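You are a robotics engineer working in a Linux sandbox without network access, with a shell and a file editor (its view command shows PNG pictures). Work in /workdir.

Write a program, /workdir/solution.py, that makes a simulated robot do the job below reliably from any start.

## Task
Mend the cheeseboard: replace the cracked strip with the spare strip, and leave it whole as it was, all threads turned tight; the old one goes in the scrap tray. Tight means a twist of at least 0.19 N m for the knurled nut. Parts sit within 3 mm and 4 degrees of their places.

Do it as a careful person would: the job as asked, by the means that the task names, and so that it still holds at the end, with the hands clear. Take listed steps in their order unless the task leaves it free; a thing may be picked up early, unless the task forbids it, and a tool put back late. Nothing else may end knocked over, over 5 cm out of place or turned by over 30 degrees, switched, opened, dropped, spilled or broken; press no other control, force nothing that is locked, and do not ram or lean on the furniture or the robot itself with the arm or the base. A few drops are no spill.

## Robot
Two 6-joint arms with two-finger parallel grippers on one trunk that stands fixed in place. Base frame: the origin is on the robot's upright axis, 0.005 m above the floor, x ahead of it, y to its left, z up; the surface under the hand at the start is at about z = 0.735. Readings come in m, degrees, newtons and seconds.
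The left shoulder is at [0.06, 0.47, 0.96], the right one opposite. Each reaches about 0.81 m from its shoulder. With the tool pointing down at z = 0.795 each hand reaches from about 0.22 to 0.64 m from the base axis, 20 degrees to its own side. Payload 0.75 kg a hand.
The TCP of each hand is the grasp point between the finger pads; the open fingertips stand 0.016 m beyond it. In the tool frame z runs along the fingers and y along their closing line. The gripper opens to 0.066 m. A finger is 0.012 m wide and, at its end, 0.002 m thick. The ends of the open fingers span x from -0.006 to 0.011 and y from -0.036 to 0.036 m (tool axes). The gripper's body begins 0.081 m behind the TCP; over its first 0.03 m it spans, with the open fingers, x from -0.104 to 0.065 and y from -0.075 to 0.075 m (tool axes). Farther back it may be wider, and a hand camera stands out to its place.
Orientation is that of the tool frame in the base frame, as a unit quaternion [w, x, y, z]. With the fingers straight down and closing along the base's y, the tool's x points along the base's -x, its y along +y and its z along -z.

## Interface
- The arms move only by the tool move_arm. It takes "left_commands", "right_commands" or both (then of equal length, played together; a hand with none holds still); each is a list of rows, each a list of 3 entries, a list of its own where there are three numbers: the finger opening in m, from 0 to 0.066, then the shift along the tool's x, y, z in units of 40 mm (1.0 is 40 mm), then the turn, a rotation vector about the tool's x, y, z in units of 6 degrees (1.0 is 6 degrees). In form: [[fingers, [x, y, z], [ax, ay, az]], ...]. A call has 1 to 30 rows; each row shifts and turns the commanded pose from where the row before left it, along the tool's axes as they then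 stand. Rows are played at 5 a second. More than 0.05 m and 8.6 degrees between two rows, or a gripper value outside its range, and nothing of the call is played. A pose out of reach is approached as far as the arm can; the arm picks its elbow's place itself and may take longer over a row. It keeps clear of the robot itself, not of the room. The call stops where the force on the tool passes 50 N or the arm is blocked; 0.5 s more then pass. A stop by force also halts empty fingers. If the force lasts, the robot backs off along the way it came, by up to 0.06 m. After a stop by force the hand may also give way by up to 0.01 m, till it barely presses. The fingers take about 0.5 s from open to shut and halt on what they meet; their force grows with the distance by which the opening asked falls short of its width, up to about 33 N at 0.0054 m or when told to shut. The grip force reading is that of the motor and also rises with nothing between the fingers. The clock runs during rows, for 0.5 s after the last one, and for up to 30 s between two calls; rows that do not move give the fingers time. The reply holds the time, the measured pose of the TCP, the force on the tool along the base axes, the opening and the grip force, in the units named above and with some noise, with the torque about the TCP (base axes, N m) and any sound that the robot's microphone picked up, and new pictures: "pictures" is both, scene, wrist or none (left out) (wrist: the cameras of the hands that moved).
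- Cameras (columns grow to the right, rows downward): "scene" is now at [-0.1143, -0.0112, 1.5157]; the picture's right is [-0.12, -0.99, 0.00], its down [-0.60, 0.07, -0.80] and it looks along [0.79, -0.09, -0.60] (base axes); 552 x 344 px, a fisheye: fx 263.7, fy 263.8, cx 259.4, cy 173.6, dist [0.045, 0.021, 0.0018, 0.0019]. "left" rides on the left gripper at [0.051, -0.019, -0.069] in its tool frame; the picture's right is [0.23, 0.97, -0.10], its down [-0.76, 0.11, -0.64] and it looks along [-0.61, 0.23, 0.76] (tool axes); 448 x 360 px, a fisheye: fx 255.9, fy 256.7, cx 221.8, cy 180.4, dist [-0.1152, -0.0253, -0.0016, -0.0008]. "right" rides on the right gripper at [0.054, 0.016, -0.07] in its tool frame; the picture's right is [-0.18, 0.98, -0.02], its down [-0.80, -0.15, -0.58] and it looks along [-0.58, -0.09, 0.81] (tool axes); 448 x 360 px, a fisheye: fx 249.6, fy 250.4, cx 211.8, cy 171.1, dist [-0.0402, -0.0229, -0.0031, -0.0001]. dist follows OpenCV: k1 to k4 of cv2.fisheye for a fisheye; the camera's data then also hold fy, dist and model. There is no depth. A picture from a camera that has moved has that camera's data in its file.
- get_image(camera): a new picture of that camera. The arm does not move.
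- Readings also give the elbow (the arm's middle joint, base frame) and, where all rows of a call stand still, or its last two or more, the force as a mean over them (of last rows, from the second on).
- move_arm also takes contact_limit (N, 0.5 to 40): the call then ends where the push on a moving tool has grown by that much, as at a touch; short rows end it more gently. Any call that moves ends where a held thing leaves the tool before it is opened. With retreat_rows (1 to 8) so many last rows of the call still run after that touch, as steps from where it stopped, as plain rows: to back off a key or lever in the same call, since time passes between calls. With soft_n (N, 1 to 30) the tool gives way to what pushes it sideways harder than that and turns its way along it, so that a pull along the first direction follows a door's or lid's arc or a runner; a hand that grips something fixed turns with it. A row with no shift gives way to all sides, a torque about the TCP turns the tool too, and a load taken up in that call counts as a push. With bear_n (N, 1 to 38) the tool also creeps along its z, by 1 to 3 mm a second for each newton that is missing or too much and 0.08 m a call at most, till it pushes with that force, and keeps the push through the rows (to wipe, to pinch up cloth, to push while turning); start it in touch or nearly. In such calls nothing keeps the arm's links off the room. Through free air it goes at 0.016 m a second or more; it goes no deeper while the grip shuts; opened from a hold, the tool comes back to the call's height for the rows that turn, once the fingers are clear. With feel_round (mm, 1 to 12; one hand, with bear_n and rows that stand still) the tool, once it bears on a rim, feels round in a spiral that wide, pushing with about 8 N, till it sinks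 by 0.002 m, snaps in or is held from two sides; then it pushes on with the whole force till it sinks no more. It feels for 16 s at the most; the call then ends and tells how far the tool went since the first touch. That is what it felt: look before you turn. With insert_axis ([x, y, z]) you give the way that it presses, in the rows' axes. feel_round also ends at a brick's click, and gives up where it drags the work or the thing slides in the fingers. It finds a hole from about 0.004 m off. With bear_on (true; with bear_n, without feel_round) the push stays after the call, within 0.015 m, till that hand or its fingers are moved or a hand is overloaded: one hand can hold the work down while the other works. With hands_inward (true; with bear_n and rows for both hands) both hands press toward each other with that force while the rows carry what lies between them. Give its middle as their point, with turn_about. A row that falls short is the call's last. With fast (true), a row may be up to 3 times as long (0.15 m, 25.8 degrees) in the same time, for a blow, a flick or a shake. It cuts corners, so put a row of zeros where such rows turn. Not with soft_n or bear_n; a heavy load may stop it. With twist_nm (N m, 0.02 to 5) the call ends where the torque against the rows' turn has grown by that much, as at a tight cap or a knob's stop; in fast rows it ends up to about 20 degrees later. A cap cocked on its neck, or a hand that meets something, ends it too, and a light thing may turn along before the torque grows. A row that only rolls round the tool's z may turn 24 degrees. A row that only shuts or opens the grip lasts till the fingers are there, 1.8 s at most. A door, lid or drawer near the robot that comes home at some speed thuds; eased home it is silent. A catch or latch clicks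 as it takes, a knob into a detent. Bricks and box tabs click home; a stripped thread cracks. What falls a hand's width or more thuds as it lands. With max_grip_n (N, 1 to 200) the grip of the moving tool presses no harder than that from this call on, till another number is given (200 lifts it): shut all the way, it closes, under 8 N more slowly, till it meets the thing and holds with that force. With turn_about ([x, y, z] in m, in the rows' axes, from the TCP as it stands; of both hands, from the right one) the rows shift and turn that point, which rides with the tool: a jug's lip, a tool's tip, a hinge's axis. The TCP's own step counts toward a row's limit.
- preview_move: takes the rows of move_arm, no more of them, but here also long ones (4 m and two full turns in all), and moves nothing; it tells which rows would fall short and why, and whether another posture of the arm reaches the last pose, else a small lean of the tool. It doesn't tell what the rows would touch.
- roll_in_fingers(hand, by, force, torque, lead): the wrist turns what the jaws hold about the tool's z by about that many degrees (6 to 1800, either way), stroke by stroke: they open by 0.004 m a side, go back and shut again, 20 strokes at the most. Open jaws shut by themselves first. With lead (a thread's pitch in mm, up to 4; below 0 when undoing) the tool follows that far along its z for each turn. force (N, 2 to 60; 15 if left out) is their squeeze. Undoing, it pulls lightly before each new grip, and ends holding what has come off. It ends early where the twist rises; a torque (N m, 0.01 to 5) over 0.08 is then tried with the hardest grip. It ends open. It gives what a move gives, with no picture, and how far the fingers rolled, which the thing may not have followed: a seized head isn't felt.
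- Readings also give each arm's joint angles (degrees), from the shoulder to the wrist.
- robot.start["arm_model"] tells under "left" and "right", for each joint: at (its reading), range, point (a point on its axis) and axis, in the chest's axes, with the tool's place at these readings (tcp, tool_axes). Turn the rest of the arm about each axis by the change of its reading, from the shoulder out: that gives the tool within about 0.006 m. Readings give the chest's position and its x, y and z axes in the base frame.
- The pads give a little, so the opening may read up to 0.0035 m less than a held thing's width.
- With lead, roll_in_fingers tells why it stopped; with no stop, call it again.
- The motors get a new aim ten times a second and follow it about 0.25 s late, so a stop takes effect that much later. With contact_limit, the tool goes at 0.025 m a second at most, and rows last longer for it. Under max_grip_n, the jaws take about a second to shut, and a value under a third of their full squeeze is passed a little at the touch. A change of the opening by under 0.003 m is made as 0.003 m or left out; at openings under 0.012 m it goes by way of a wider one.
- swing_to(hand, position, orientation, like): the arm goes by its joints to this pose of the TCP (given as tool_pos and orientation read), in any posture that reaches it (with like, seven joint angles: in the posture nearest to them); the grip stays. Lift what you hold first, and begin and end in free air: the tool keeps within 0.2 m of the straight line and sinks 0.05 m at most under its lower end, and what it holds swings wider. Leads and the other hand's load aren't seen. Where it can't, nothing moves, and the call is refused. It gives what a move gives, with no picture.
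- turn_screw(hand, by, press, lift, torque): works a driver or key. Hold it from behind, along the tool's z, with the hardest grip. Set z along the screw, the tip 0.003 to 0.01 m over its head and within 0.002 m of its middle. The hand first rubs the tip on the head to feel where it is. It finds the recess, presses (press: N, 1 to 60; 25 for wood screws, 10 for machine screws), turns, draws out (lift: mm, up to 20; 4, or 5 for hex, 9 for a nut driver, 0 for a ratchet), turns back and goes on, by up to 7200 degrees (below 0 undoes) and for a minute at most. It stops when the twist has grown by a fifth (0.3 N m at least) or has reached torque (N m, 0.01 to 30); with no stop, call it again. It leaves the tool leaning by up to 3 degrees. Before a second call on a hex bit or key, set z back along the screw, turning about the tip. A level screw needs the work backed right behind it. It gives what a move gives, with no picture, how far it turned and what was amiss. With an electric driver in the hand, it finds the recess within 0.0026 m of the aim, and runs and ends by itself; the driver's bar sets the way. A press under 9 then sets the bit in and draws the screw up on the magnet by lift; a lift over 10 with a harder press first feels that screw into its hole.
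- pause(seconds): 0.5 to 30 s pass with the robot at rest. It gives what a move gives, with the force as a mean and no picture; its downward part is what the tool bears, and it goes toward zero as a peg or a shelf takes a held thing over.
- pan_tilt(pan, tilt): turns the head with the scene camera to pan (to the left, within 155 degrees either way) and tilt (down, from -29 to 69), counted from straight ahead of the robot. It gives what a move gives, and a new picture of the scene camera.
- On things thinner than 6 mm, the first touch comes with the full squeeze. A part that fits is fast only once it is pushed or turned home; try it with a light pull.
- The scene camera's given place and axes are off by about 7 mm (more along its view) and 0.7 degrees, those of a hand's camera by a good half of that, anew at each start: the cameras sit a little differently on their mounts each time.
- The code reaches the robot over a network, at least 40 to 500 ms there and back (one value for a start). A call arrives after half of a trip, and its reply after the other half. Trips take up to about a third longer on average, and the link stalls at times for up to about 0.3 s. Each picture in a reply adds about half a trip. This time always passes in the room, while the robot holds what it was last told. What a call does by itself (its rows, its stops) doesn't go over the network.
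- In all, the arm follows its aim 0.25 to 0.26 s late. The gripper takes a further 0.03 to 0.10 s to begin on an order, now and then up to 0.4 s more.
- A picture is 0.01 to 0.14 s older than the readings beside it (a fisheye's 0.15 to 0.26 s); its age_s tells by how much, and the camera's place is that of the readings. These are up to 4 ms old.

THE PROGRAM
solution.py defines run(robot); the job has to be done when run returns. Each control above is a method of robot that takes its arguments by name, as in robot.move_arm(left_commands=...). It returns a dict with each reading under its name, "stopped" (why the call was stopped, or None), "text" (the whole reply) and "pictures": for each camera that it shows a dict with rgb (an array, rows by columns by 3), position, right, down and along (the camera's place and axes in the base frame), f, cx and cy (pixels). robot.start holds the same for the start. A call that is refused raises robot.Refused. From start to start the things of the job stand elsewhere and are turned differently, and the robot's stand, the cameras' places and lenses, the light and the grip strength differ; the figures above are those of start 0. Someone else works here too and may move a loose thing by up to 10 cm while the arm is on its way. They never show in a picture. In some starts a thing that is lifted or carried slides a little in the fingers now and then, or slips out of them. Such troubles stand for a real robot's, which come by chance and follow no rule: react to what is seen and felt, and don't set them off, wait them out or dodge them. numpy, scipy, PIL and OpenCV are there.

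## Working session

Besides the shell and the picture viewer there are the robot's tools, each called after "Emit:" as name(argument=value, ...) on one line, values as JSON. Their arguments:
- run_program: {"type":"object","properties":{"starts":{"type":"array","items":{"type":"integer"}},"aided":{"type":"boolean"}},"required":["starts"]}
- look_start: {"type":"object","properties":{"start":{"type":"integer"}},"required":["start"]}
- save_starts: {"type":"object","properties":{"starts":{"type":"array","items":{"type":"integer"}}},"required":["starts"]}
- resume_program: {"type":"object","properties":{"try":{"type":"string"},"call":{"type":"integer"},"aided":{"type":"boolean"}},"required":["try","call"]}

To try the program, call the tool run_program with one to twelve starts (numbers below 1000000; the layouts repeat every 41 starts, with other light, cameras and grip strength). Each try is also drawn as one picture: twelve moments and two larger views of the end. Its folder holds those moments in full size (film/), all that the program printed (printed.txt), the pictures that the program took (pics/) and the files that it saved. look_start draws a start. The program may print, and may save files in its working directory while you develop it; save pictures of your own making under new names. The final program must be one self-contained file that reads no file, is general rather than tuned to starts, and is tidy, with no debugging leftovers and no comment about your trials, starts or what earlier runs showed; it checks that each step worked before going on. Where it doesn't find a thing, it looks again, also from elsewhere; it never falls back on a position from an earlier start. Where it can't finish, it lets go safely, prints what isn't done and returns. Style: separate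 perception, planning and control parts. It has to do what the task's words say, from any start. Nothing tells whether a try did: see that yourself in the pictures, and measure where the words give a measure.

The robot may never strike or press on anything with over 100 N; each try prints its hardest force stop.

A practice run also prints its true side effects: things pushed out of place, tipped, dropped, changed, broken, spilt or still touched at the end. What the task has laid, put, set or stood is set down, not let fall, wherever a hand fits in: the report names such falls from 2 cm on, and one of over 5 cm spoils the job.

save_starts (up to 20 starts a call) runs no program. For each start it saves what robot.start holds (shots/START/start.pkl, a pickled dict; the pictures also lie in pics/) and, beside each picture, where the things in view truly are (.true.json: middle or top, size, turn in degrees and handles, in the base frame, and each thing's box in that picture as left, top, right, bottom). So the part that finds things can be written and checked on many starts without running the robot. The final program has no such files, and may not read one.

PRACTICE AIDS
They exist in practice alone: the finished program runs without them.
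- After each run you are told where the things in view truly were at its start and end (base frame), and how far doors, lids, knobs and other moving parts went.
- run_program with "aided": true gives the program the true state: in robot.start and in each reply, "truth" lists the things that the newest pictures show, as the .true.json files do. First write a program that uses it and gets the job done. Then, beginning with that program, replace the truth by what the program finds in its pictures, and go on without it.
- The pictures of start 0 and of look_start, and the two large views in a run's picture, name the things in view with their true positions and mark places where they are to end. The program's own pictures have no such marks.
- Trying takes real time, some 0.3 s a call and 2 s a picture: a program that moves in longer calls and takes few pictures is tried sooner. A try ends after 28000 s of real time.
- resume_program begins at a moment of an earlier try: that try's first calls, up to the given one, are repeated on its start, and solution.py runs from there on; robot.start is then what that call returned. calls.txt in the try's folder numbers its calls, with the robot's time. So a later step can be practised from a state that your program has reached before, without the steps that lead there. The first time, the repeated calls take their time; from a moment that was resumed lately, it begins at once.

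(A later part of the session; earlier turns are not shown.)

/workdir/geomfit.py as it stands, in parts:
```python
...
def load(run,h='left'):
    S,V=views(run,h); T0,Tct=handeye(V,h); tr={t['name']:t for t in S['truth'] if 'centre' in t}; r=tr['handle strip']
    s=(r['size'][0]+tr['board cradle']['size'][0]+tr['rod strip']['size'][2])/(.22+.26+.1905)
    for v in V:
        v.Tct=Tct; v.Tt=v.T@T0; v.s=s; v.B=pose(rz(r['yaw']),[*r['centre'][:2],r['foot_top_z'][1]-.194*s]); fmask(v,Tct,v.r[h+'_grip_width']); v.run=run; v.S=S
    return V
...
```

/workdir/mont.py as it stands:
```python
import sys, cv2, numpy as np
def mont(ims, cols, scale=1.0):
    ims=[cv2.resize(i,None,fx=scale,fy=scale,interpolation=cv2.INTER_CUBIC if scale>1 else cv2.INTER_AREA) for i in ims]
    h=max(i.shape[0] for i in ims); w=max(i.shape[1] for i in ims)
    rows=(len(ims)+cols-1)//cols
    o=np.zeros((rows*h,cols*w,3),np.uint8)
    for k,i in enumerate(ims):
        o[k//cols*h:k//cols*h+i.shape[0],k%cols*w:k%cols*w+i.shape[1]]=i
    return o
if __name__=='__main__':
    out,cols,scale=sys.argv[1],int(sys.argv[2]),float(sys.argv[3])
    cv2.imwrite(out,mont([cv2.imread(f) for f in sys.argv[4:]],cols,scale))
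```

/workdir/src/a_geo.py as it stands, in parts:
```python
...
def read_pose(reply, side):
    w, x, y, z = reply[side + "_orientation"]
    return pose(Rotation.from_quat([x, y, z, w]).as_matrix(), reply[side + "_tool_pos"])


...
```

Emit:
run_program(starts=[1,2,3,4,5,6,8,9], aided=true)

```text
start 1: the program ran to its end; ended at 1382 s after 543 calls; force stops 0; side effects: the hand isn't clear of striped nut2; picture: runs/017_start1/film.png
truly, at the start (base frame, m): rod strip middle [0.4, 0.103, 0.836], turned -83.0 degrees; padauk board strip middle [0.4, 0.103, 0.78], turned -83.0 degrees; maple board strip middle [0.4, 0.103, 0.799], turned -83.0 degrees; spare strip middle [0.421, 0.403, 0.759], turned -83.0 degrees; maple board strip middle [0.4, 0.103, 0.862], turned -83.0 degrees; handle strip middle [0.4, 0.103, 0.895], turned -83.0 degrees; knurled nut middle [0.392, 0.174, 0.923], turned -83.0 degrees; knurled nut middle [0.409, 0.032, 0.923], turned -83.0 degrees; cracked strip middle [0.4, 0.103, 0.831], turned -83.0 degrees; scrap tray top [0.498, -0.176, 0.736], turned -93.0 degrees; board cradle middle [0.4, 0.103, 0.748], turned -83.0 degrees; repair parts board middle [0.336, 0.393, 0.739], turned -83.0 degrees; scrap tray middle [0.498, -0.176, 0.751], turned -93.0 degrees; leaflet middle [0.684, 0.176, 0.864], turned -89.0 degrees
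truly, at the end (base frame, m): rod strip middle [0.4, 0.103, 0.836], turned -83.0 degrees; padauk board strip middle [0.4, 0.103, 0.78], turned -83.0 degrees; maple board strip middle [0.4, 0.103, 0.799], turned -83.0 degrees; spare strip middle [0.4, 0.103, 0.831], turned -83.0 degrees; maple board strip middle [0.4, 0.103, 0.862], turned -83.0 degrees; handle strip middle [0.4, 0.103, 0.895], turned -83.0 degrees; knurled nut middle [0.392, 0.174, 0.924], turned -8.0 degrees; knurled nut middle [0.408, 0.032, 0.924], turned 143.0 degrees; cracked strip middle [0.498, -0.172, 0.755], turned -93.0 degrees; scrap tray top [0.498, -0.176, 0.736], turned -93.0 degrees; board cradle middle [0.4, 0.103, 0.748], turned -83.0 degrees; scrap tray middle [0.498, -0.176, 0.751], turned -93.0 degrees; leaflet middle [0.684, 0.176, 0.864], turned -89.0 degrees; repair parts board middle [0.335, 0.396, 0.739], turned -83.0 degrees
end 543

start 2: the program ran to its end; ended at 1395 s after 500 calls; force stops 0; side effects: the hand isn't clear of striped nut2; picture: runs/017_start2/film.png
truly, at the start (base frame, m): rod strip middle [0.419, 0.138, 0.859], turned -93.0 degrees; padauk board strip middle [0.419, 0.138, 0.799], turned -93.0 degrees; maple board strip middle [0.419, 0.138, 0.82], turned -93.0 degrees; spare strip middle [0.5, 0.429, 0.776], turned -93.0 degrees; maple board strip middle [0.419, 0.138, 0.888], turned -93.0 degrees; handle strip middle [0.419, 0.138, 0.924], turned -93.0 degrees; knurled nut middle [0.423, 0.216, 0.955], turned -93.0 degrees; knurled nut middle [0.414, 0.061, 0.955], turned -93.0 degrees; cracked strip middle [0.419, 0.138, 0.854], turned -93.0 degrees; scrap tray top [0.388, -0.221, 0.75], turned -97.0 degrees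; repair parts board middle [0.407, 0.434, 0.754], turned -93.0 degrees; scrap tray middle [0.388, -0.221, 0.767], turned -97.0 degrees; board cradle middle [0.419, 0.138, 0.764], turned -93.0 degrees; leaflet middle [0.673, 0.163, 0.879], turned -92.0 degrees
truly, at the end (base frame, m): rod strip middle [0.419, 0.139, 0.859], turned -94.0 degrees; padauk board strip middle [0.418, 0.139, 0.799], turned -94.0 degrees; maple board strip middle [0.418, 0.139, 0.82], turned -94.0 degrees; spare strip middle [0.419, 0.138, 0.854], turned -94.0 degrees; maple board strip middle [0.419, 0.138, 0.888], turned -94.0 degrees; handle strip middle [0.419, 0.138, 0.924], turned -94.0 degrees; knurled nut middle [0.423, 0.216, 0.955], turned 0.0 degrees; knurled nut middle [0.414, 0.061, 0.955], turned -50.0 degrees; cracked strip middle [0.39, -0.218, 0.771], turned -96.0 degrees; scrap tray top [0.388, -0.221, 0.75], turned -97.0 degrees; board cradle middle [0.419, 0.138, 0.764], turned -93.0 degrees; leaflet middle [0.673, 0.163, 0.879], turned -92.0 degrees; scrap tray middle [0.388, -0.221, 0.767], turned -97.0 degrees; repair parts board middle [0.407, 0.434, 0.754], turned -93.0 degrees
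end 500

start 3: the program ran to its end; ended at 1419 s after 500 calls; force stops 0; side effects: the hand isn't clear of striped foot; picture: runs/017_start3/film.png
truly, at the start (base frame, m): rod strip middle [0.394, 0.131, 0.858], turned -93.0 degrees; padauk board strip middle [0.394, 0.131, 0.796], turned -93.0 degrees; maple board strip middle [0.394, 0.131, 0.817], turned -93.0 degrees; spare strip middle [0.473, 0.423, 0.773], turned -93.0 degrees; maple board strip middle [0.394, 0.131, 0.888], turned -93.0 degrees; handle strip middle [0.394, 0.131, 0.925], turned -93.0 degrees; knurled nut middle [0.397, 0.211, 0.957], turned -93.0 degrees; knurled nut middle [0.39, 0.051, 0.957], turned -93.0 degrees; cracked strip middle [0.394, 0.131, 0.853], turned -93.0 degrees; scrap tray top [0.344, -0.181, 0.746], turned -99.0 degrees; scrap tray middle [0.344, -0.181, 0.763], turned -99.0 degrees; board cradle middle [0.394, 0.131, 0.76], turned -93.0 degrees; repair parts board middle [0.377, 0.427, 0.75], turned -93.0 degrees; leaflet middle [0.652, 0.167, 0.874], turned -96.0 degrees
truly, at the end (base frame, m): rod strip middle [0.394, 0.131, 0.858], turned -93.0 degrees; padauk board strip middle [0.394, 0.131, 0.796], turned -93.0 degrees; maple board strip middle [0.394, 0.131, 0.817], turned -93.0 degrees; spare strip middle [0.394, 0.131, 0.853], turned -93.0 degrees; maple board strip middle [0.394, 0.131, 0.888], turned -92.0 degrees; handle strip middle [0.394, 0.131, 0.925], turned -93.0 degrees; knurled nut middle [0.397, 0.211, 0.957], turned 69.0 degrees; knurled nut middle [0.39, 0.051, 0.957], turned -68.0 degrees; cracked strip middle [0.344, -0.177, 0.767], turned -99.0 degrees; scrap tray top [0.344, -0.181, 0.746], turned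 -99.0 degrees; board cradle middle [0.394, 0.131, 0.76], turned -93.0 degrees; leaflet middle [0.652, 0.167, 0.874], turned -96.0 degrees; scrap tray middle [0.344, -0.181, 0.763], turned -99.0 degrees; repair parts board middle [0.377, 0.427, 0.75], turned -93.0 degrees
end 500

start 4: the program ran to its end; ended at 848 s after 335 calls; force stops 0; side effects: the hand isn't clear of striped foot; picture: runs/017_start4/film.png
truly, at the start (base frame, m): rod strip middle [0.416, 0.019, 0.848], turned -90.0 degrees; padauk board strip middle [0.416, 0.019, 0.788], turned -90.0 degrees; maple board strip middle [0.416, 0.019, 0.809], turned -90.0 degrees; spare strip middle [0.479, 0.314, 0.766], turned -90.0 degrees; maple board strip middle [0.416, 0.019, 0.877], turned -90.0 degrees; handle strip middle [0.416, 0.019, 0.913], turned -90.0 degrees; knurled nut middle [0.416, 0.096, 0.944], turned -90.0 degrees; knurled nut middle [0.416, -0.059, 0.944], turned -90.0 degrees; cracked strip middle [0.416, 0.019, 0.843], turned -90.0 degrees; scrap tray top [0.379, -0.298, 0.74], turned -91.0 degrees; board cradle middle [0.416, 0.019, 0.753], turned -90.0 degrees; scrap tray middle [0.379, -0.298, 0.756], turned -91.0 degrees; repair parts board middle [0.386, 0.314, 0.743], turned -90.0 degrees
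truly, at the end (base frame, m): rod strip middle [0.416, 0.019, 0.848], turned -90.0 degrees; padauk board strip middle [0.416, 0.019, 0.788], turned -90.0 degrees; maple board strip middle [0.416, 0.019, 0.809], turned -90.0 degrees; spare strip middle [0.479, 0.314, 0.766], turned -90.0 degrees; maple board strip middle [0.416, 0.019, 0.877], turned -90.0 degrees; handle strip middle [0.416, 0.019, 0.913], turned -90.0 degrees; knurled nut middle [0.411, 0.43, 0.753], turned 22.0 degrees; knurled nut middle [0.416, -0.058, 0.949], turned -111.0 degrees; cracked strip middle [0.416, 0.019, 0.843], turned -90.0 degrees; scrap tray top [0.379, -0.298, 0.74], turned -91.0 degrees; board cradle middle [0.416, 0.019, 0.753], turned -90.0 degrees; leaflet middle [0.678, -0.075, 0.868], turned -93.0 degrees; scrap tray middle [0.379, -0.298, 0.756], turned -91.0 degrees; repair parts board middle [0.386, 0.314, 0.743], turned -90.0 degrees
step 3 <run_path>.Trouble: the far nut does not come off

start 5: the program ran to its end; ended at 230 s after 76 calls; force stops 0; side effects: none; picture: runs/017_start5/film.png
truly, at the start (base frame, m): rod strip middle [0.422, 0.109, 0.845], turned -94.0 degrees; padauk board strip middle [0.422, 0.109, 0.786], turned -94.0 degrees; maple board strip middle [0.422, 0.109, 0.806], turned -94.0 degrees; spare strip middle [0.503, 0.399, 0.764], turned -94.0 degrees; maple board strip middle [0.422, 0.109, 0.873], turned -94.0 degrees; handle strip middle [0.422, 0.109, 0.908], turned -94.0 degrees; knurled nut middle [0.427, 0.185, 0.938], turned -94.0 degrees; knurled nut middle [0.417, 0.033, 0.938], turned -94.0 degrees; cracked strip middle [0.422, 0.109, 0.84], turned -94.0 degrees; scrap tray top [0.426,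 -0.209, 0.738], turned -107.0 degrees; board cradle middle [0.422, 0.109, 0.752], turned -94.0 degrees; scrap tray middle [0.426, -0.209, 0.755], turned -107.0 degrees; repair parts board middle [0.412, 0.406, 0.742], turned -94.0 degrees
truly, at the end (base frame, m): rod strip middle [0.422, 0.109, 0.845], turned -94.0 degrees; padauk board strip middle [0.422, 0.109, 0.786], turned -94.0 degrees; maple board strip middle [0.422, 0.109, 0.806], turned -94.0 degrees; spare strip middle [0.503, 0.399, 0.764], turned -94.0 degrees; maple board strip middle [0.422, 0.109, 0.873], turned -94.0 degrees; handle strip middle [0.422, 0.109, 0.908], turned -94.0 degrees; knurled nut middle [0.442, 0.459, 0.751], turned 22.0 degrees; knurled nut middle [0.417, 0.033, 0.938], turned -94.0 degrees; cracked strip middle [0.422, 0.109, 0.84], turned -94.0 degrees; scrap tray top [0.426, -0.209, 0.738], turned -107.0 degrees; repair parts board middle [0.412, 0.406, 0.742], turned -94.0 degrees; finishing pyramid middle [0.482, 0.788, 0.896], turned 85.0 degrees; finishing pyramid middle [0.539, 0.848, 0.896], turned 125.0 degrees; scrap tray middle [0.426, -0.209, 0.755], turned -107.0 degrees; board cradle middle [0.422, 0.109, 0.752], turned -94.0 degrees; oiled cherry cheese board middle [0.364, 0.918, 0.683], turned 86.0 degrees
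step 2 <run_path>.Trouble: the near nut slipped out

start 6: the program ran to its end; ended at 1373 s after 493 calls; force stops 0; side effects: the hand isn't clear of striped handle; picture: runs/017_start6/film.png
truly, at the start (base frame, m): rod strip middle [0.411, 0.121, 0.846], turned -86.0 degrees; padauk board strip middle [0.411, 0.121, 0.788], turned -86.0 degrees; maple board strip middle [0.411, 0.121, 0.808], turned -86.0 degrees; spare strip middle [0.449, 0.42, 0.767], turned -86.0 degrees; maple board strip middle [0.411, 0.121, 0.874], turned -86.0 degrees; handle strip middle [0.411, 0.121, 0.908], turned -86.0 degrees; knurled nut middle [0.406, 0.195, 0.937], turned -86.0 degrees; knurled nut middle [0.416, 0.047, 0.937], turned -86.0 degrees; cracked strip middle [0.411, 0.121, 0.841], turned -86.0 degrees; scrap tray top [0.34, -0.19, 0.742], turned -86.0 degrees; repair parts board middle [0.361, 0.414, 0.745], turned -86.0 degrees; board cradle middle [0.411, 0.121, 0.755], turned -86.0 degrees; scrap tray middle [0.34, -0.19, 0.758], turned -86.0 degrees
truly, at the end (base frame, m): rod strip middle [0.411, 0.121, 0.846], turned -86.0 degrees; padauk board strip middle [0.411, 0.122, 0.788], turned -86.0 degrees; maple board strip middle [0.411, 0.122, 0.808], turned -86.0 degrees; spare strip middle [0.411, 0.122, 0.841], turned -86.0 degrees; maple board strip middle [0.411, 0.122, 0.874], turned -86.0 degrees; handle strip middle [0.411, 0.122, 0.908], turned -86.0 degrees; knurled nut middle [0.406, 0.196, 0.938], turned -16.0 degrees; knurled nut middle [0.416, 0.047, 0.938], turned 13.0 degrees; cracked strip middle [0.341, -0.188, 0.762], turned -87.0 degrees; scrap tray top [0.341, -0.189, 0.742], turned -86.0 degrees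; board cradle middle [0.411, 0.121, 0.755], turned -86.0 degrees; leaflet middle [0.689, 0.028, 0.871], turned -70.0 degrees; scrap tray middle [0.341, -0.189, 0.758], turned -86.0 degrees; repair parts board middle [0.365, 0.413, 0.745], turned -86.0 degrees
end 493

start 8: the program ran to its end; ended at 1160 s after 453 calls; force stops 0; side effects: the hand isn't clear of striped nut2; picture: runs/017_start8/film.png
truly, at the start (base frame, m): rod strip middle [0.368, 0.112, 0.837], turned -91.0 degrees; padauk board strip middle [0.368, 0.112, 0.78], turned -91.0 degrees; maple board strip middle [0.368, 0.112, 0.8], turned -91.0 degrees; spare strip middle [0.428, 0.407, 0.759], turned -91.0 degrees; maple board strip middle [0.368, 0.112, 0.864], turned -91.0 degrees; handle strip middle [0.368, 0.112, 0.898], turned -91.0 degrees; knurled nut middle [0.368, 0.185, 0.927], turned -91.0 degrees; knurled nut middle [0.367, 0.039, 0.927], turned -91.0 degrees; cracked strip middle [0.368, 0.112, 0.832], turned -91.0 degrees; scrap tray top [0.37, -0.186, 0.734], turned -97.0 degrees; board cradle middle [0.368, 0.112, 0.747], turned -91.0 degrees; scrap tray middle [0.37, -0.186, 0.75], turned -97.0 degrees; repair parts board middle [0.34, 0.407, 0.738], turned -91.0 degrees
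truly, at the end (base frame, m): rod strip middle [0.368, 0.112, 0.837], turned -91.0 degrees; padauk board strip middle [0.368, 0.112, 0.78], turned -91.0 degrees; maple board strip middle [0.368, 0.112, 0.8], turned -91.0 degrees; spare strip middle [0.368, 0.112, 0.832], turned -91.0 degrees; maple board strip middle [0.368, 0.112, 0.864], turned -91.0 degrees; handle strip middle [0.368, 0.112, 0.898], turned -90.0 degrees; knurled nut middle [0.369, 0.185, 0.928], turned -106.0 degrees; knurled nut middle [0.367, 0.039, 0.928], turned -167.0 degrees; cracked strip middle [0.373, -0.182, 0.754], turned -97.0 degrees; scrap tray top [0.37, -0.186, 0.734], turned -97.0 degrees; board cradle middle [0.368, 0.112, 0.747], turned -91.0 degrees; scrap tray middle [0.37, -0.186, 0.75], turned -97.0 degrees; leaflet middle [0.647, 0.089, 0.863], turned -95.0 degrees; repair parts board middle [0.34, 0.407, 0.738], turned -91.0 degrees
end 453

start 9: the program ran to its end; ended at 980 s after 386 calls; force stops 0; side effects: striped high is still touched; picture: runs/017_start9/film.png
truly, at the start (base frame, m): rod strip middle [0.372, 0.09, 0.854], turned -88.0 degrees; padauk board strip middle [0.372, 0.09, 0.795], turned -88.0 degrees; maple board strip middle [0.372, 0.09, 0.815], turned -88.0 degrees; spare strip middle [0.425, 0.386, 0.772], turned -88.0 degrees; maple board strip middle [0.372, 0.09, 0.882], turned -88.0 degrees; handle strip middle [0.372, 0.09, 0.918], turned -88.0 degrees; knurled nut middle [0.37, 0.166, 0.948], turned -88.0 degrees; knurled nut middle [0.375, 0.013, 0.948], turned -88.0 degrees; cracked strip middle [0.372, 0.09, 0.849], turned -88.0 degrees; scrap tray top [0.35, -0.23, 0.747], turned -90.0 degrees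; board cradle middle [0.372, 0.09, 0.76], turned -88.0 degrees; repair parts board middle [0.299, 0.395, 0.751], turned -82.0 degrees; scrap tray middle [0.35, -0.23, 0.763], turned -90.0 degrees; leaflet middle [0.582, 0.011, 0.876], turned -81.0 degrees
truly, at the end (base frame, m): rod strip middle [0.378, 0.08, 0.854], turned -88.0 degrees; padauk board strip middle [0.377, 0.08, 0.795], turned -88.0 degrees; maple board strip middle [0.377, 0.08, 0.815], turned -88.0 degrees; spare strip middle [0.378, 0.08, 0.849], turned -88.0 degrees; maple board strip middle [0.375, 0.088, 0.964], turned -89.0 degrees; handle strip middle [0.343, 0.37, 0.774], turned -81.0 degrees; knurled nut middle [0.302, 0.512, 0.76], turned 113.0 degrees; knurled nut middle [0.25, 0.503, 0.76], turned 49.0 degrees; cracked strip middle [0.349, -0.224, 0.767], turned -90.0 degrees; scrap tray top [0.351, -0.229, 0.747], turned -90.0 degrees; board cradle middle [0.377, 0.08, 0.76], turned -88.0 degrees; leaflet middle [0.582, 0.011, 0.876], turned -81.0 degrees; scrap tray middle [0.351, -0.229, 0.763], turned -90.0 degrees; repair parts board middle [0.296, 0.391, 0.751], turned -80.0 degrees
step 15 <run_path>.Trouble: the maple does not go onto the rods
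```

```bash
cd /workdir; grep -v -E ' look |truth' runs/017_start1/out.txt | sed 's/| F.*w /w /' | cut -c1-150
```

```text
=== step 0 survey call 0 t 0.00
=== step 1 remove_nut near nut call 8 t 16.60
75 pull 8.00 rise 7.87 gain 8.12 hand 7.28 w 22.60
=== step 2 park near nut call 76 t 244.60
=== step 3 remove_nut far nut call 85 t 259.80
181 pull 8.00 rise 7.34 gain 4.56 hand 5.49 w 22.60
=== step 4 park far nut call 182 t 528.90
=== step 5 remove_strip handle call 195 t 550.20
=== step 6 park handle call 203 t 568.80
=== step 7 remove_strip maple call 212 t 585.10
=== step 8 park maple call 220 t 604.00
=== step 9 remove_strip cracked call 229 t 620.40
=== step 10 relay cracked call 240 t 647.80
=== step 11 scrap cracked call 251 t 670.00
=== step 12 fetch spare call 274 t 714.70
=== step 13 fit_strip spare call 283 t 726.50
288 aim [ 1.34 -0.52  0.55  1.15 -0.54  0.75] w 20.30
290 aim [0.76 0.19 0.63 0.57 0.17 0.91] w 20.30
292 aim [-0.17  0.19  0.5  -0.05  0.21  0.89] w 20.30
294 depths [7.51 7.44] w 20.30
=== step 14 fetch maple call 302 t 763.90
=== step 15 fit_strip maple call 312 t 781.50
317 aim [ 1.14 -0.09  0.66  1.8  -0.02  0.7 ] w 20.30
319 aim [0.59 0.92 0.65 0.07 0.87 1.1 ] w 20.30
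321 aim [-1.08  0.31  0.13 -0.4   0.39 -0.15] w 20.30
323 aim [ 0.38 -0.32 -0.62 -0.38 -0.4  -0.5 ] w 20.30
325 depths [5.96 5.98] w 20.30
=== step 16 fetch handle call 333 t 817.60
=== step 17 fit_strip handle call 343 t 835.30
348 aim [1.04 0.26 0.62 1.   0.25 1.4 ] w 19.90
350 aim [0.63 0.11 0.55 1.64 0.22 1.06] w 19.90
352 aim [-0.94  0.71  0.08 -1.16  0.69 -0.7 ] w 19.90
354 aim [ 0.02 -0.37 -0.36 -0.61 -0.43 -0.93] w 19.90
356 depths [5.47 6.  ] w 19.90
=== step 18 fetch near nut call 364 t 870.10
=== step 19 start_nut near nut call 374 t 888.30
379 aim [2.36 2.96 1.54] w 22.60
381 aim [0.7  1.65 0.32] w 22.60
383 aim [ 0.57 -0.13 -0.42] w 22.60
385 set 7.51 w 22.60
388 turned 6.26 w 22.60
390 pull 8.00 rise 6.26 gain 0.31 hand 2.14 w 22.60
=== step 20 tighten near nut call 391 t 926.30
395 rise 6.20 w 39.60
403 rise 5.18 w 39.60
410 rise 4.28 w 39.80
418 rise 3.35 w 39.60
425 rise 2.42 w 39.60
432 rise 1.54 w 39.60
439 rise 0.71 w 39.60
=== step 21 fetch far nut call 439 t 1100.10
=== step 22 start_nut far nut call 449 t 1118.60
453 aim [3.04 2.28 4.68] w 23.20
455 aim [1.22 1.51 1.31] w 23.20
457 aim [ 0.76 -0.45  1.6 ] w 23.20
459 aim [-0.78  0.13  0.89] w 23.20
461 aim [ 0.13 -0.14  0.  ] w 23.20
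463 set 9.00 w 23.20
465 turned 7.74 w 23.20
467 pull 8.00 rise 7.74 gain 0.56 hand 0.34 w 23.20
=== step 23 tighten far nut call 468 t 1157.80
471 rise 6.17 w 40.20
477 rise 5.64 w 40.20
483 rise 5.05 w 40.20
488 rise 4.58 w 40.20
493 rise 4.12 w 40.20
501 rise 3.67 w 40.00
508 rise 3.27 w 40.00
514 rise 2.77 w 40.00
520 rise 2.45 w 39.80
525 rise 2.05 w 39.80
531 rise 1.63 w 39.80
537 rise 1.14 w 39.60
543 rise 0.50 w 39.80
```

```bash
cd /workdir && sed -n '/step 3/,$p' runs/017_start4/out.txt | cut -c1-170 | head -60; echo; sed -n '/step 2/,$p' runs/017_start5/out.txt | cut -c1-200 | head -8;  grep -B6 'step 2' runs/017_start5/out.txt | cut -c1-200
```

```text
=== step 3 remove_nut far nut call 84 t 255.30
87 t 270 look tray:51/0.98 handle:26/0.92 far nu:48/0.98 
95 t 290 look cradle:5/1.00 tray:20/1.00 handle:29/0.97 far nu:52/0.90 
101 t 304 look cradle:6/1.00 tray:20/1.00 handle:29/0.97 far nu:52/0.94 
107 t 318 look cradle:4/1.00 tray:21/1.00 handle:29/0.97 far nu:52/0.88 
113 t 332 look cradle:3/1.00 tray:21/1.00 handle:31/0.90 far nu:52/0.88 
119 t 346 look cradle:6/1.00 tray:21/1.00 handle:31/0.90 far nu:52/0.90 
125 t 360 look cradle:6/1.00 tray:20/1.00 handle:33/0.94 far nu:52/0.90 
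131 t 374 look cradle:4/1.00 tray:20/1.00 handle:33/0.91 far nu:52/0.90 
137 t 388 look cradle:4/1.00 tray:20/1.00 handle:33/0.97 far nu:52/0.90 
145 t 406 look cradle:4/1.00 tray:21/1.00 handle:33/0.94 far nu:52/0.90 
151 t 420 look cradle:5/1.00 tray:21/1.00 handle:34/0.91 far nu:52/0.90 
157 t 434 look cradle:4/1.00 tray:21/1.00 handle:32/0.88 far nu:52/0.94 
163 t 448 look cradle:5/1.00 tray:20/1.00 handle:37/1.00 far nu:52/0.90 
169 t 462 look cradle:4/1.00 tray:21/1.00 handle:37/0.86 far nu:52/0.96 
175 t 477 look cradle:5/1.00 tray:20/1.00 handle:37/0.95 far nu:52/0.90 
181 t 491 look cradle:4/1.00 tray:21/1.00 handle:37/0.92 far nu:52/0.94 
187 t 504 look cradle:4/1.00 tray:21/1.00 handle:36/0.94 far nu:52/0.88 
193 t 518 look cradle:4/1.00 tray:21/1.00 handle:36/0.97 far nu:52/0.87 
199 t 532 look cradle:4/1.00 tray:21/1.00 handle:38/0.92 far nu:52/0.88 
205 t 546 look cradle:4/1.00 tray:23/1.00 handle:38/0.92 far nu:52/0.92 
211 t 560 look cradle:4/1.00 tray:21/0.95 handle:38/0.89 far nu:52/0.90 
218 t 576 look cradle:5/1.00 tray:21/1.00 board:2/0.50 handle:38/0.92 far nu:52/0.90 
224 t 590 look cradle:4/1.00 tray:21/1.00 board:2/0.50 handle:38/0.89 far nu:52/0.90 
230 t 604 look cradle:4/1.00 tray:19/1.00 board:2/1.00 handle:38/0.97 far nu:52/0.92 
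236 t 618 look cradle:4/1.00 tray:21/1.00 board:2/1.00 handle:38/0.89 far nu:52/0.92 
243 t 635 look cradle:4/1.00 tray:23/1.00 board:2/0.00 handle:39/0.87 far nu:52/0.90 
249 t 649 look cradle:4/1.00 tray:21/1.00 board:2/0.50 handle:38/0.92 far nu:52/0.94 
255 t 662 look cradle:4/1.00 tray:22/1.00 board:2/0.00 handle:38/0.84 far nu:52/0.90 
261 t 676 look cradle:4/1.00 tray:21/1.00 board:2/0.00 handle:38/0.82 far nu:52/0.94 
267 t 690 look cradle:4/1.00 tray:20/1.00 board:2/1.00 handle:38/0.92 far nu:52/0.94 
273 t 704 look cradle:5/1.00 tray:19/1.00 board:2/0.50 handle:38/0.89 far nu:52/0.90 
281 t 723 look cradle:6/1.00 tray:20/1.00 board:2/0.50 handle:39/0.87 far nu:52/0.90 
287 t 736 look cradle:5/1.00 tray:20/1.00 board:2/0.00 handle:38/0.84 far nu:52/0.94 
293 t 750 look cradle:4/1.00 tray:21/1.00 board:2/1.00 handle:38/0.84 far nu:52/0.90 
299 t 764 look cradle:5/1.00 tray:20/1.00 board:2/1.00 handle:38/0.82 far nu:52/0.87 
305 t 778 look cradle:5/1.00 tray:22/1.00 board:2/0.50 handle:39/0.85 far nu:52/0.90 
311 t 792 look cradle:4/1.00 tray:21/1.00 board:2/0.50 handle:38/0.82 far nu:52/0.90 
317 t 806 look cradle:5/1.00 tray:21/1.00 board:2/1.00 handle:40/0.80 far nu:52/0.94 
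323 t 820 look cradle:5/1.00 tray:20/1.00 board:2/0.50 handle:38/0.82 far nu:52/0.94 
329 t 834 look cradle:5/1.00 tray:21/1.00 board:2/0.50 handle:38/0.79 far nu:52/0.94 
335 t 848 look cradle:5/1.00 tray:21/1.00 board:2/0.50 handle:40/0.80 far nu:52/0.92 
Traceback (most recent call last):
  File "solution.py", line 1315, in run
    f(*a)
    ~^^^^
  File "solution.py", line 1197, in remove_nut
    self.left.unscrew(name, *self.strokes[name])
    ~~~~~~~~~~~~~~~~~^^^^^^^^^^^^^^^^^^^^^^^^^^^
  File "solution.py", line 1126, in unscrew
    raise Trouble(f"the {name} does not come off")
<run_path>.Trouble: the far nut does not come off


=== step 2 park near nut call 75 t 224.60
   STOP 76 stopped in row 18 (left hand): the held thing left the tool; the commanded pose is now the measured one
   TEXT 76 ['heard: thud', 'stopped in row 18 (left hand): the held thing left the tool; the commanded pose is now the measured one']
Traceback (most recent call last):
  File "solution.py", line 1315, in run
    f(*a)
    ~^^^^
  File "solution.py", line 1200, in park
52 t 157 look cradle:80/0.95 mat:71/0.86 tray:7/1.00 spare:130/0.88 board:126/0.65 cracke:130/0.92 maple:122/0.99 handle:162/0.96 near n:52/0.67 far nu:6/0.83 
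60 t 182 look cradle:81/0.95 mat:72/0.81 tray:7/1.00 spare:131/0.84 board:125/0.65 cracke:130/0.94 maple:122/0.98 handle:162/0.94 near n:52/0.71 far nu:10/0.90 
      truth maple d[-2. -4. -1.] tilt0 yaw-94.0
68 t 208 look cradle:79/0.97 mat:74/0.88 tray:7/1.00 spare:131/0.91 board:120/0.67 cracke:130/0.90 maple:122/0.98 handle:162/0.96 near n:52/0.69 far nu:11/0.91 
      truth far nut d[-2. -5. -0.] tilt0 yaw-94.0
74 pull 8.00 rise 7.93 gain 5.45 hand 5.74 | F [0.5, -0.8, -5.1] [-0.09, -0.14, -0.02] w 24.50
=== step 2 park near nut call 75 t 224.60
```

```bash
cd /workdir && sed -n '/step 7/,$p' runs/017_start9/out.txt | cut -c1-220 | head -70
```

```text
=== step 7 remove_strip maple call 221 t 622.20
223 t 629 look cradle:106/0.93 mat:47/0.60 tray:1/1.00 spare:155/0.89 board:49/0.88 maple:72/1.00 handle:132/0.96 near n:24/0.62 far nu:46/0.50 
      truth near nut d[ 7.  3. -1.] tilt0 yaw113.0
225 t 634 look cradle:77/0.97 mat:40/0.55 spare:175/0.88 board:18/0.83 maple:60/0.92 handle:39/0.97 near n:4/0.50 far nu:46/0.65 
      truth near nut d[ 6.  3. -1.] tilt0 yaw113.0
230 t 646 look cradle:42/0.93 mat:13/0.77 maple:72/0.85 far nu:46/0.59 | hold [-0.98 -0.05 14.96 -0.16 19.87  0.09]
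      truth maple d[-1.  1. -2.] tilt1 yaw-88.0 near nut d[ 6.  3. -1.] tilt0 yaw113.0
=== step 8 park maple call 230 t 646.10
232 t 654 look mat:26/0.38 spare:61/0.93 maple:85/0.81 handle:64/0.92 | hold [-0.38 -0.1  11.14 -0.3  19.66 -0.02]
      truth maple d[ 1.  1. -1.] tilt1 yaw-81.0 near nut d[ 6.  3. -1.] tilt0 yaw113.0
240 t 667 look mat:31/0.42 spare:54/0.83 maple:115/0.92 handle:55/0.91 near n:28/0.39 far nu:50/0.84 
      truth near nut d[ 4.  4. -2.] tilt0 yaw113.0
=== step 9 remove_strip cracked call 240 t 667.10
242 t 673 look cradle:129/0.90 mat:41/0.59 tray:2/1.00 spare:136/0.81 board:67/0.67 cracke:68/0.62 maple:198/0.89 handle:149/0.95 near n:23/0.48 far nu:37/0.78 
      truth near nut d[ 4.  4. -2.] tilt0 yaw113.0
244 t 679 look cradle:71/0.97 mat:21/0.67 spare:173/0.92 board:26/0.88 cracke:94/0.89 maple:222/0.90 handle:34/1.00 
      truth near nut d[ 4.  4. -2.] tilt0 yaw113.0
251 t 698 look cradle:41/0.98 mat:11/0.82 board:4/0.50 cracke:77/0.94 maple:91/0.86 far nu:46/0.65 | hold [ 0.87 -0.04 16.99 -0.05 16.48 -0.06]
      truth cracked d[ 0.  1. -3.] tilt2 yaw-88.0 near nut d[ 4.  4. -2.] tilt0 yaw113.0
=== step 10 relay cracked call 251 t 698.40
253 t 704 look cradle:51/0.92 mat:36/0.44 board:77/0.74 cracke:85/0.96 maple:136/0.95 near n:9/0.44 | hold [ 1.64  0.04 13.75 -0.18 15.86 -0.02]
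      truth cracked d[-0. -0. -1.] tilt1 yaw-88.0 near nut d[ 4.  4. -2.] tilt0 yaw113.0 far nut d[ 1.  4. -2.] tilt0 yaw49.0
261 t 718 look cradle:54/0.78 mat:47/0.26 board:68/0.76 cracke:113/0.81 maple:198/0.91 handle:97/0.93 near n:9/0.00 
      truth near nut d[ 4.  4. -2.] tilt0 yaw113.0
=== step 11 scrap cracked call 262 t 724.50
264 t 730 look cradle:52/0.88 tray:15/1.00 board:101/0.72 cracke:106/0.90 
      truth near nut d[ 4.  4. -2.] tilt0 yaw113.0
266 t 734 look cradle:41/0.93 tray:8/1.00 board:58/0.59 cracke:63/0.75 
      truth near nut d[ 4.  4. -2.] tilt0 yaw113.0
268 t 738 look cradle:32/0.84 tray:2/1.00 board:12/0.00 cracke:61/0.80 
      truth near nut d[ 4.  4. -2.] tilt0 yaw113.0
271 t 742 look cradle:44/0.84 tray:1/1.00 board:34/0.47 cracke:54/0.89 | hold [  27.7     0.22   18.6    38.15   -0.11 -175.78]
      truth cracked d[-0. -0. -2.] tilt0 yaw-89.0 near nut d[ 4.  4. -2.] tilt0 yaw113.0
273 t 749 look tray:20/0.90 cracke:54/0.94 | hold [  27.37    0.22   18.45   37.92   -0.04 -175.91]
      truth cracked d[2. 1. 1.] tilt1 yaw-90.0 near nut d[ 4.  4. -2.] tilt0 yaw113.0
280 t 760 look tray:29/0.59 cracke:64/0.81 
      truth near nut d[ 4.  4. -2.] tilt0 yaw113.0
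=== step 12 fetch spare call 281 t 765.30
283 t 768 look cradle:15/0.80 mat:60/0.65 spare:124/0.74 maple:149/0.93 handle:116/0.96 
      truth near nut d[ 4.  4. -2.] tilt0 yaw113.0
285 t 771 look cradle:4/1.00 mat:51/0.57 spare:107/0.63 maple:142/0.89 handle:103/0.97 
      truth near nut d[ 4.  4. -2.] tilt0 yaw113.0
288 t 778 look mat:26/0.50 spare:97/0.64 maple:63/0.97 handle:88/0.98 
      truth near nut d[ 4.  4. -2.] tilt0 yaw113.0
291 t 782 look mat:25/0.56 spare:84/0.81 maple:85/0.91 handle:101/0.98 | hold [ 0.33 -0.1  16.7  -0.08 20.47 -0.11]
      truth spare d[-1.  4. -4.] tilt0 yaw-87.0 near nut d[ 4.  4. -2.] tilt0 yaw113.0
=== step 13 fit_strip spare call 291 t 781.90
293 t 790 look cradle:44/0.95 mat:13/0.69 spare:70/0.89 board:39/1.00 maple:55/0.96 handle:5/0.80 far nu:35/0.57 | hold [ 0.41 -0.07 15.63 -0.19 19.54 -0.13]
      truth spare d[-1.  2. -2.] tilt1 yaw-87.0 near nut d[ 4.  4. -2.] tilt0 yaw113.0
296 t 795 look cradle:43/0.95 mat:9/1.00 spare:71/0.92 maple:109/0.96 far nu:46/0.65 | hold [ 0.63 -0.06 15.54 -0.27 19.43 -0.13]
      truth spare d[-0.  2. -3.] tilt0 yaw-89.0 near nut d[ 4.  4. -2.] tilt0 yaw113.0
296 aim [ 0.6   2.15  0.93 -0.23  2.13  0.61] | F [0.4, -0.9, 2.0] [0.2, 0.09, -0.05] w 21.80
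298 t 799 look cradle:45/0.91 mat:10/1.00 tray:1/0.00 spare:77/0.86 maple:118/0.87 far nu:46/0.61 | hold [ 0.83 -0.05 15.59 -0.35 19.35 -0.13]
      truth spare d[-0.  2. -3.] tilt0 yaw-88.0 near nut d[ 4.  4. -2.] tilt0 yaw113.0
298 aim [ 0.92  0.18 -0.95  1.4   0.19 -0.48] | F [0.6, -0.7, 2.4] [0.12, 0.11, -0.02] w 21.80
300 t 803 look cradle:45/0.89 mat:10/0.90 tray:1/0.00 spare:50/0.84 maple:109/0.94 far nu:46/0.52 | hold [ 0.8  -0.06 15.53 -0.31 19.35 -0.14]
      truth spare d[-0.  2. -2.] tilt1 yaw-88.0 near nut d[ 4.  4. -2.] tilt0 yaw113.0
300 aim [ 1.01 -1.67  0.19  1.   -1.67  0.23] | F [0.1, -0.3, 1.7] [0.2, 0.1, -0.06] w 21.80
302 t 807 look cradle:44/0.95 mat:10/0.80 spare:70/0.93 maple:110/0.90 far nu:46/0.70 | hold [ 0.88 -0.05 15.56 -0.38 19.33 -0.14]
      truth spare d[-0.  2. -3.] tilt0 yaw-88.0 near nut d[ 4.  4. -2.] tilt0 yaw113.0
302 aim [ 0.28  0.22 -1.13  0.27  0.22 -1.21] | F [1.9, -0.3, 1.9] [0.18, 0.12, -0.05] w 21.80
304 t 811 look cradle:41/0.98 mat:10/1.00 spare:53/0.91 maple:133/0.88 far nu:47/0.72 | hold [ 0.95 -0.06 15.51 -0.31 19.2  -0.11]
      truth spare d[ 0.  2. -3.] tilt0 yaw-88.0 near nut d[ 4.  4. -2.] tilt0 yaw113.0
304 depths [6.01 5.77] | F [0.5, -0.6, 2.5] [0.18, 0.12, -0.05] w 21.80
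306 t 819 look cradle:60/0.87 mat:15/0.67 spare:77/0.60 board:19/0.37 maple:172/0.95 handle:37/0.19 far nu:10/1.00 | hold [ 1.14 -0.06 16.24 -0.02 21.08 -0.43]
      truth spare d[-0.  1. -4.] tilt2 yaw-88.0 near nut d[ 4.  4. -2.] tilt0 yaw113.0
   TEXT 310 ["left hand out of reach, approached as far as the arm can: row 1 (row 1: the arm can't take that pose from this posture; short by 0.0 m and 3.0 degrees)"]
312 t 832 look cradle:115/0.49 mat:69/0.64 tray:12/0.33 spare:42/0.45 board:88/0.48 cracke:13/0.08 maple:115/0.97 handle:140/0.99 near n:25/0.44 far nu:37/0.65 
      truth spare d[-8. 10. -3.] tilt0 yaw-88.0 near nut d[ 4.  4. -2.] tilt0 yaw113.0
=== step 14 fetch maple call 312 t 831.80
```

```bash
cd /workdir && cat > lg.py <<'E'
import sys,pickle,numpy as np
sys.path.insert(0,'src')
from a_geo import *
np.set_printoptions(precision=1,suppress=True,linewidth=220)
d,a,b=sys.argv[1],int(sys.argv[2]),int(sys.argv[3]); names=sys.argv[4:]
log=pickle.load(open(f'runs/{d}/log.pkl','rb'))
import re
base=int(re.search(r'call (\d+)',open(f'runs/{d}/out.txt').readline()).group(1))
for n in range(a,min(b+1,base+len(log))):
    f,k,r=log[n-base]; s='right' if 'right_commands' in k else 'left'; T=read_pose(r,s)
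    rows=k.get(s+'_commands',[])
    print(n,s[0],len(rows),T[:3,3]*1000,'tilt %.1f'%(np.degrees(np.arccos(-T[2,2]))),'F',r[s+'_wrist_force'],r[s+'_ft_torque'],'w',round(r[s+'_grip_width']*1000,1),*[(t['centre'],t['yaw'],t['tilt']) for t in r.get('truth',[]) if any(x in t['name'] for x in names) and 'centre' in t and r.get('pictures')])
E
python3 lg.py 017_start9 242 251 cracked; python3 lg.py 017_start9 304 312 spare; for s in 1 2 3 6 8; do grep -A9 'step 9' runs/017_start$s/out.txt | grep -m1 hold | sed 's/.*|//'; done; python3 lg.py 017_start4 87 113 nut; tail -5 runs/017_start4/calls.txt
```

```text
242 l 1 [ 377.7  108.4 1011. ] tilt 19.6 F [-6.6, 4.5, -2.5] [-0.15, -0.13, 0.06] w 39.9 ([0.373, 0.09, 0.849], -88.0, 0)
243 l 17 [377.7  94.  873.2] tilt 20.4 F [2.9, -0.7, 2.2] [0.17, 0.16, -0.09] w 39.9
244 l 1 [377.7  94.1 873.2] tilt 20.4 F [1.8, 0.0, 2.8] [0.18, 0.18, -0.04] w 39.9 ([0.373, 0.09, 0.849], -88.0, 0)
245 l 8 [375.   92.4 873.7] tilt 21.8 F [1.4, -3.8, 5.7] [0.63, 0.18, -0.03] w 39.9
246 l 8 [372.8  92.1 869.6] tilt 21.0 F [1.5, -4.0, 5.8] [0.61, 0.17, -0.07] w 39.9
247 l 8 [370.9  92.6 871. ] tilt 21.2 F [2.2, -4.5, 7.1] [0.71, 0.15, -0.06] w 39.9
248 l 8 [371.5  92.2 869.1] tilt 21.1 F [1.1, -3.9, 9.5] [0.82, 0.15, -0.02] w 39.9
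249 l 1 [371.6  92.1 869.1] tilt 21.1 F [-1.0, -3.5, 8.2] [0.69, 0.07, 0.04] w 21.8
250 l 28 [368.7  97.3 997.4] tilt 20.0 F [0.6, -0.6, -5.2] [-0.16, -0.13, 0.04] w 21.8
251 l 1 [368.7  97.4 997.7] tilt 19.8 F [0.2, -0.3, -5.5] [-0.14, -0.15, 0.07] w 21.8 ([0.369, 0.095, 0.977], -88.0, 2)
304 l 1 [371.7  92.2 986.7] tilt 20.4 F [0.5, -0.6, 2.5] [0.18, 0.12, -0.05] w 21.8 ([0.372, 0.09, 0.965], -88.0, 0)
305 l 28 [376.9  88.1 897.3] tilt 22.1 F [-5.1, 11.3, 24.1] [0.2, 0.58, -0.15] w 22.1
306 l 1 [377.   88.1 897.1] tilt 22.1 F [-4.5, 10.7, 21.3] [0.16, 0.53, -0.11] w 22.1 ([0.377, 0.087, 0.877], -88.0, 2)
307 l 7 [380.9  80.8 895.3] tilt 24.4 F [-5.9, 11.5, 24.3] [0.19, 0.59, -0.17] w 22.1
308 l 1 [380.8  80.6 894.6] tilt 24.6 F [-5.1, 10.7, 24.9] [0.15, 0.6, -0.16] w 22.1
309 l 1 [380.8  80.6 894.4] tilt 24.6 F [-5.0, 9.8, 22.6] [0.02, 0.47, -0.16] w 22.1
310 l 1 [379.5  81.4 894.3] tilt 24.3 F [-2.7, 1.7, -1.7] [-0.08, -0.13, 0.05] w 39.9
311 l 19 [ 372.8   90.2 1017.6] tilt 27.3 F [1.5, -0.5, -4.2] [-0.13, -0.13, 0.01] w 39.9
312 l 1 [ 372.8   90.2 1017.6] tilt 27.3 F [0.0, -0.4, -4.5] [-0.15, -0.17, 0.06] w 39.9 ([0.377, 0.08, 0.849], -88.0, 0)
 hold [ 1.12 -0.26 23.44 -0.12 17.74 -1.22]
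 hold [ 0.66  0.15 15.27  0.7  19.31 -0.97]
 hold [ 0.92  0.18 14.7  -0.65 17.27 -0.08]
 hold [ 0.28 -0.23 18.91 -0.7  18.14 -0.69]
 hold [-1.46  0.01 22.75  0.41 17.53 -0.31]
87 l 1 [ 429.1  -44.4 1001.5] tilt 32.1 F [8.5, -8.9, 3.5] [0.15, 0.14, -0.1] w 40.1 ([0.411, 0.43, 0.753], 22.0, 0) ([0.416, -0.059, 0.944], -90.0, 0)
88 l 8 [423.  -49.4 950.6] tilt 31.6 F [-3.3, 3.7, 1.1] [0.08, 0.03, 0.0] w 40.1
89 l 8 [420.2 -50.9 956.5] tilt 32.3 F [13.4, -15.4, 0.8] [0.2, 0.09, -0.07] w 40.1
90 l 8 [419.  -52.6 957.8] tilt 32.5 F [8.8, -9.4, 0.6] [0.18, 0.05, -0.08] w 40.1
91 l 1 [419.4 -52.6 957.8] tilt 32.6 F [14.1, -14.7, 2.0] [0.16, 0.31, -0.21] w 24.9
92 l 19 [414.3 -53.6 954.4] tilt 30.3 F [-7.4, 17.0, -0.3] [-0.31, 0.16, -0.15] w 24.9
93 l 1 [414.  -53.5 954.3] tilt 30.4 F [-1.9, 5.0, -1.5] [-0.14, -0.1, -0.07] w 39.7
94 l 19 [419.7 -52.5 957.8] tilt 32.2 F [-12.1, 12.7, -3.3] [-0.11, -0.14, 0.09] w 39.7
95 l 1 [419.7 -52.5 957.7] tilt 32.2 F [-12.7, 12.8, -4.0] [-0.07, -0.16, 0.12] w 39.7 ([0.411, 0.43, 0.753], 22.0, 0) ([0.416, -0.058, 0.944], 0.0, 0)
96 l 1 [419.3 -52.9 958.2] tilt 32.5 F [2.4, -2.9, 2.3] [0.17, 0.09, -0.07] w 39.7
97 l 1 [419.5 -52.7 958.7] tilt 32.6 F [-13.0, 11.7, 0.3] [-0.13, -0.25, 0.11] w 24.9
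98 l 19 [414.5 -54.  955.1] tilt 30.1 F [-7.2, 16.1, -0.8] [-0.47, 0.11, -0.14] w 24.9
99 l 1 [414.4 -54.1 955. ] tilt 30.0 F [-3.8, 7.4, -1.2] [-0.12, -0.14, -0.08] w 39.7
100 l 19 [419.3 -52.  958.5] tilt 32.6 F [-12.3, 12.3, -4.0] [-0.08, -0.1, 0.11] w 39.7
101 l 1 [419.2 -51.7 958.3] tilt 32.5 F [-12.0, 12.5, -3.8] [-0.11, -0.09, 0.09] w 39.7 ([0.411, 0.43, 0.753], 22.0, 0) ([0.416, -0.058, 0.944], 91.0, 0)
102 l 1 [420.  -51.4 958.9] tilt 32.3 F [11.0, -11.4, 0.6] [0.03, 0.11, -0.05] w 39.7
103 l 1 [419.7 -51.6 958.9] tilt 32.3 F [11.1, -11.8, -1.3] [0.09, -0.07, 0.08] w 24.9
104 l 19 [414.1 -53.9 955.6] tilt 29.9 F [-7.4, 17.4, 0.1] [-0.37, 0.16, -0.13] w 24.9
105 l 1 [414.  -53.8 955.5] tilt 30.0 F [-3.8, 6.7, -2.7] [-0.15, -0.14, -0.07] w 39.7
106 l 19 [418.6 -52.5 959.4] tilt 32.6 F [-12.2, 12.1, -3.1] [-0.06, -0.15, 0.12] w 39.7
107 l 1 [418.6 -52.5 959.4] tilt 32.6 F [-12.5, 12.8, -3.6] [-0.09, -0.13, 0.09] w 39.7 ([0.411, 0.43, 0.753], 22.0, 0) ([0.416, -0.058, 0.944], -179.0, 0)
108 l 1 [420.1 -52.4 958.6] tilt 32.4 F [13.5, -14.4, 1.9] [0.12, 0.14, -0.09] w 39.7
109 l 1 [420.2 -52.3 959.1] tilt 32.4 F [12.0, -15.1, 0.8] [0.17, -0.08, 0.0] w 24.9
110 l 19 [414.6 -53.8 956.1] tilt 30.0 F [-6.8, 16.9, 0.5] [-0.49, 0.14, -0.11] w 24.9
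111 l 1 [414.5 -53.8 956. ] tilt 29.9 F [-3.4, 7.4, -2.0] [-0.11, -0.08, -0.06] w 39.7
112 l 19 [418.4 -52.7 960.4] tilt 32.5 F [-5.1, 5.5, -1.7] [0.02, -0.01, 0.04] w 39.7
113 l 1 [418.7 -52.5 960.5] tilt 32.5 F [-6.6, 7.4, -1.8] [0.01, -0.06, 0.03] w 39.7 ([0.411, 0.43, 0.753], 22.0, 0) ([0.416, -0.058, 0.945], -88.0, 0)
331 836.1 s move_arm
332 840.6 s move_arm
333 842.5 s move_arm
334 847.0 s move_arm
335 847.8 s move_arm
```

```bash
cd /workdir && ls runs/017_start9/film; python3 - <<'E'
import cv2,glob,numpy as np
from mont import mont
ims=[]
for f in sorted(glob.glob('runs/017_start9/film/*')): print(f,cv2.imread(f).shape)
E
```

```text
00_0s.png
01_41s.png
02_70s.png
03_112s.png
04_149s.png
05_229s.png
06_288s.png
07_417s.png
08_526s.png
09_729s.png
10_853s.png
11_980s.png
runs/017_start9/film/00_0s.png (400, 640, 3)
runs/017_start9/film/01_41s.png (400, 640, 3)
runs/017_start9/film/02_70s.png (400, 640, 3)
runs/017_start9/film/03_112s.png (400, 640, 3)
runs/017_start9/film/04_149s.png (400, 640, 3)
runs/017_start9/film/05_229s.png (400, 640, 3)
runs/017_start9/film/06_288s.png (400, 640, 3)
runs/017_start9/film/07_417s.png (400, 640, 3)
runs/017_start9/film/08_526s.png (400, 640, 3)
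runs/017_start9/film/09_729s.png (400, 640, 3)
runs/017_start9/film/10_853s.png (400, 640, 3)
runs/017_start9/film/11_980s.png (400, 640, 3)
```

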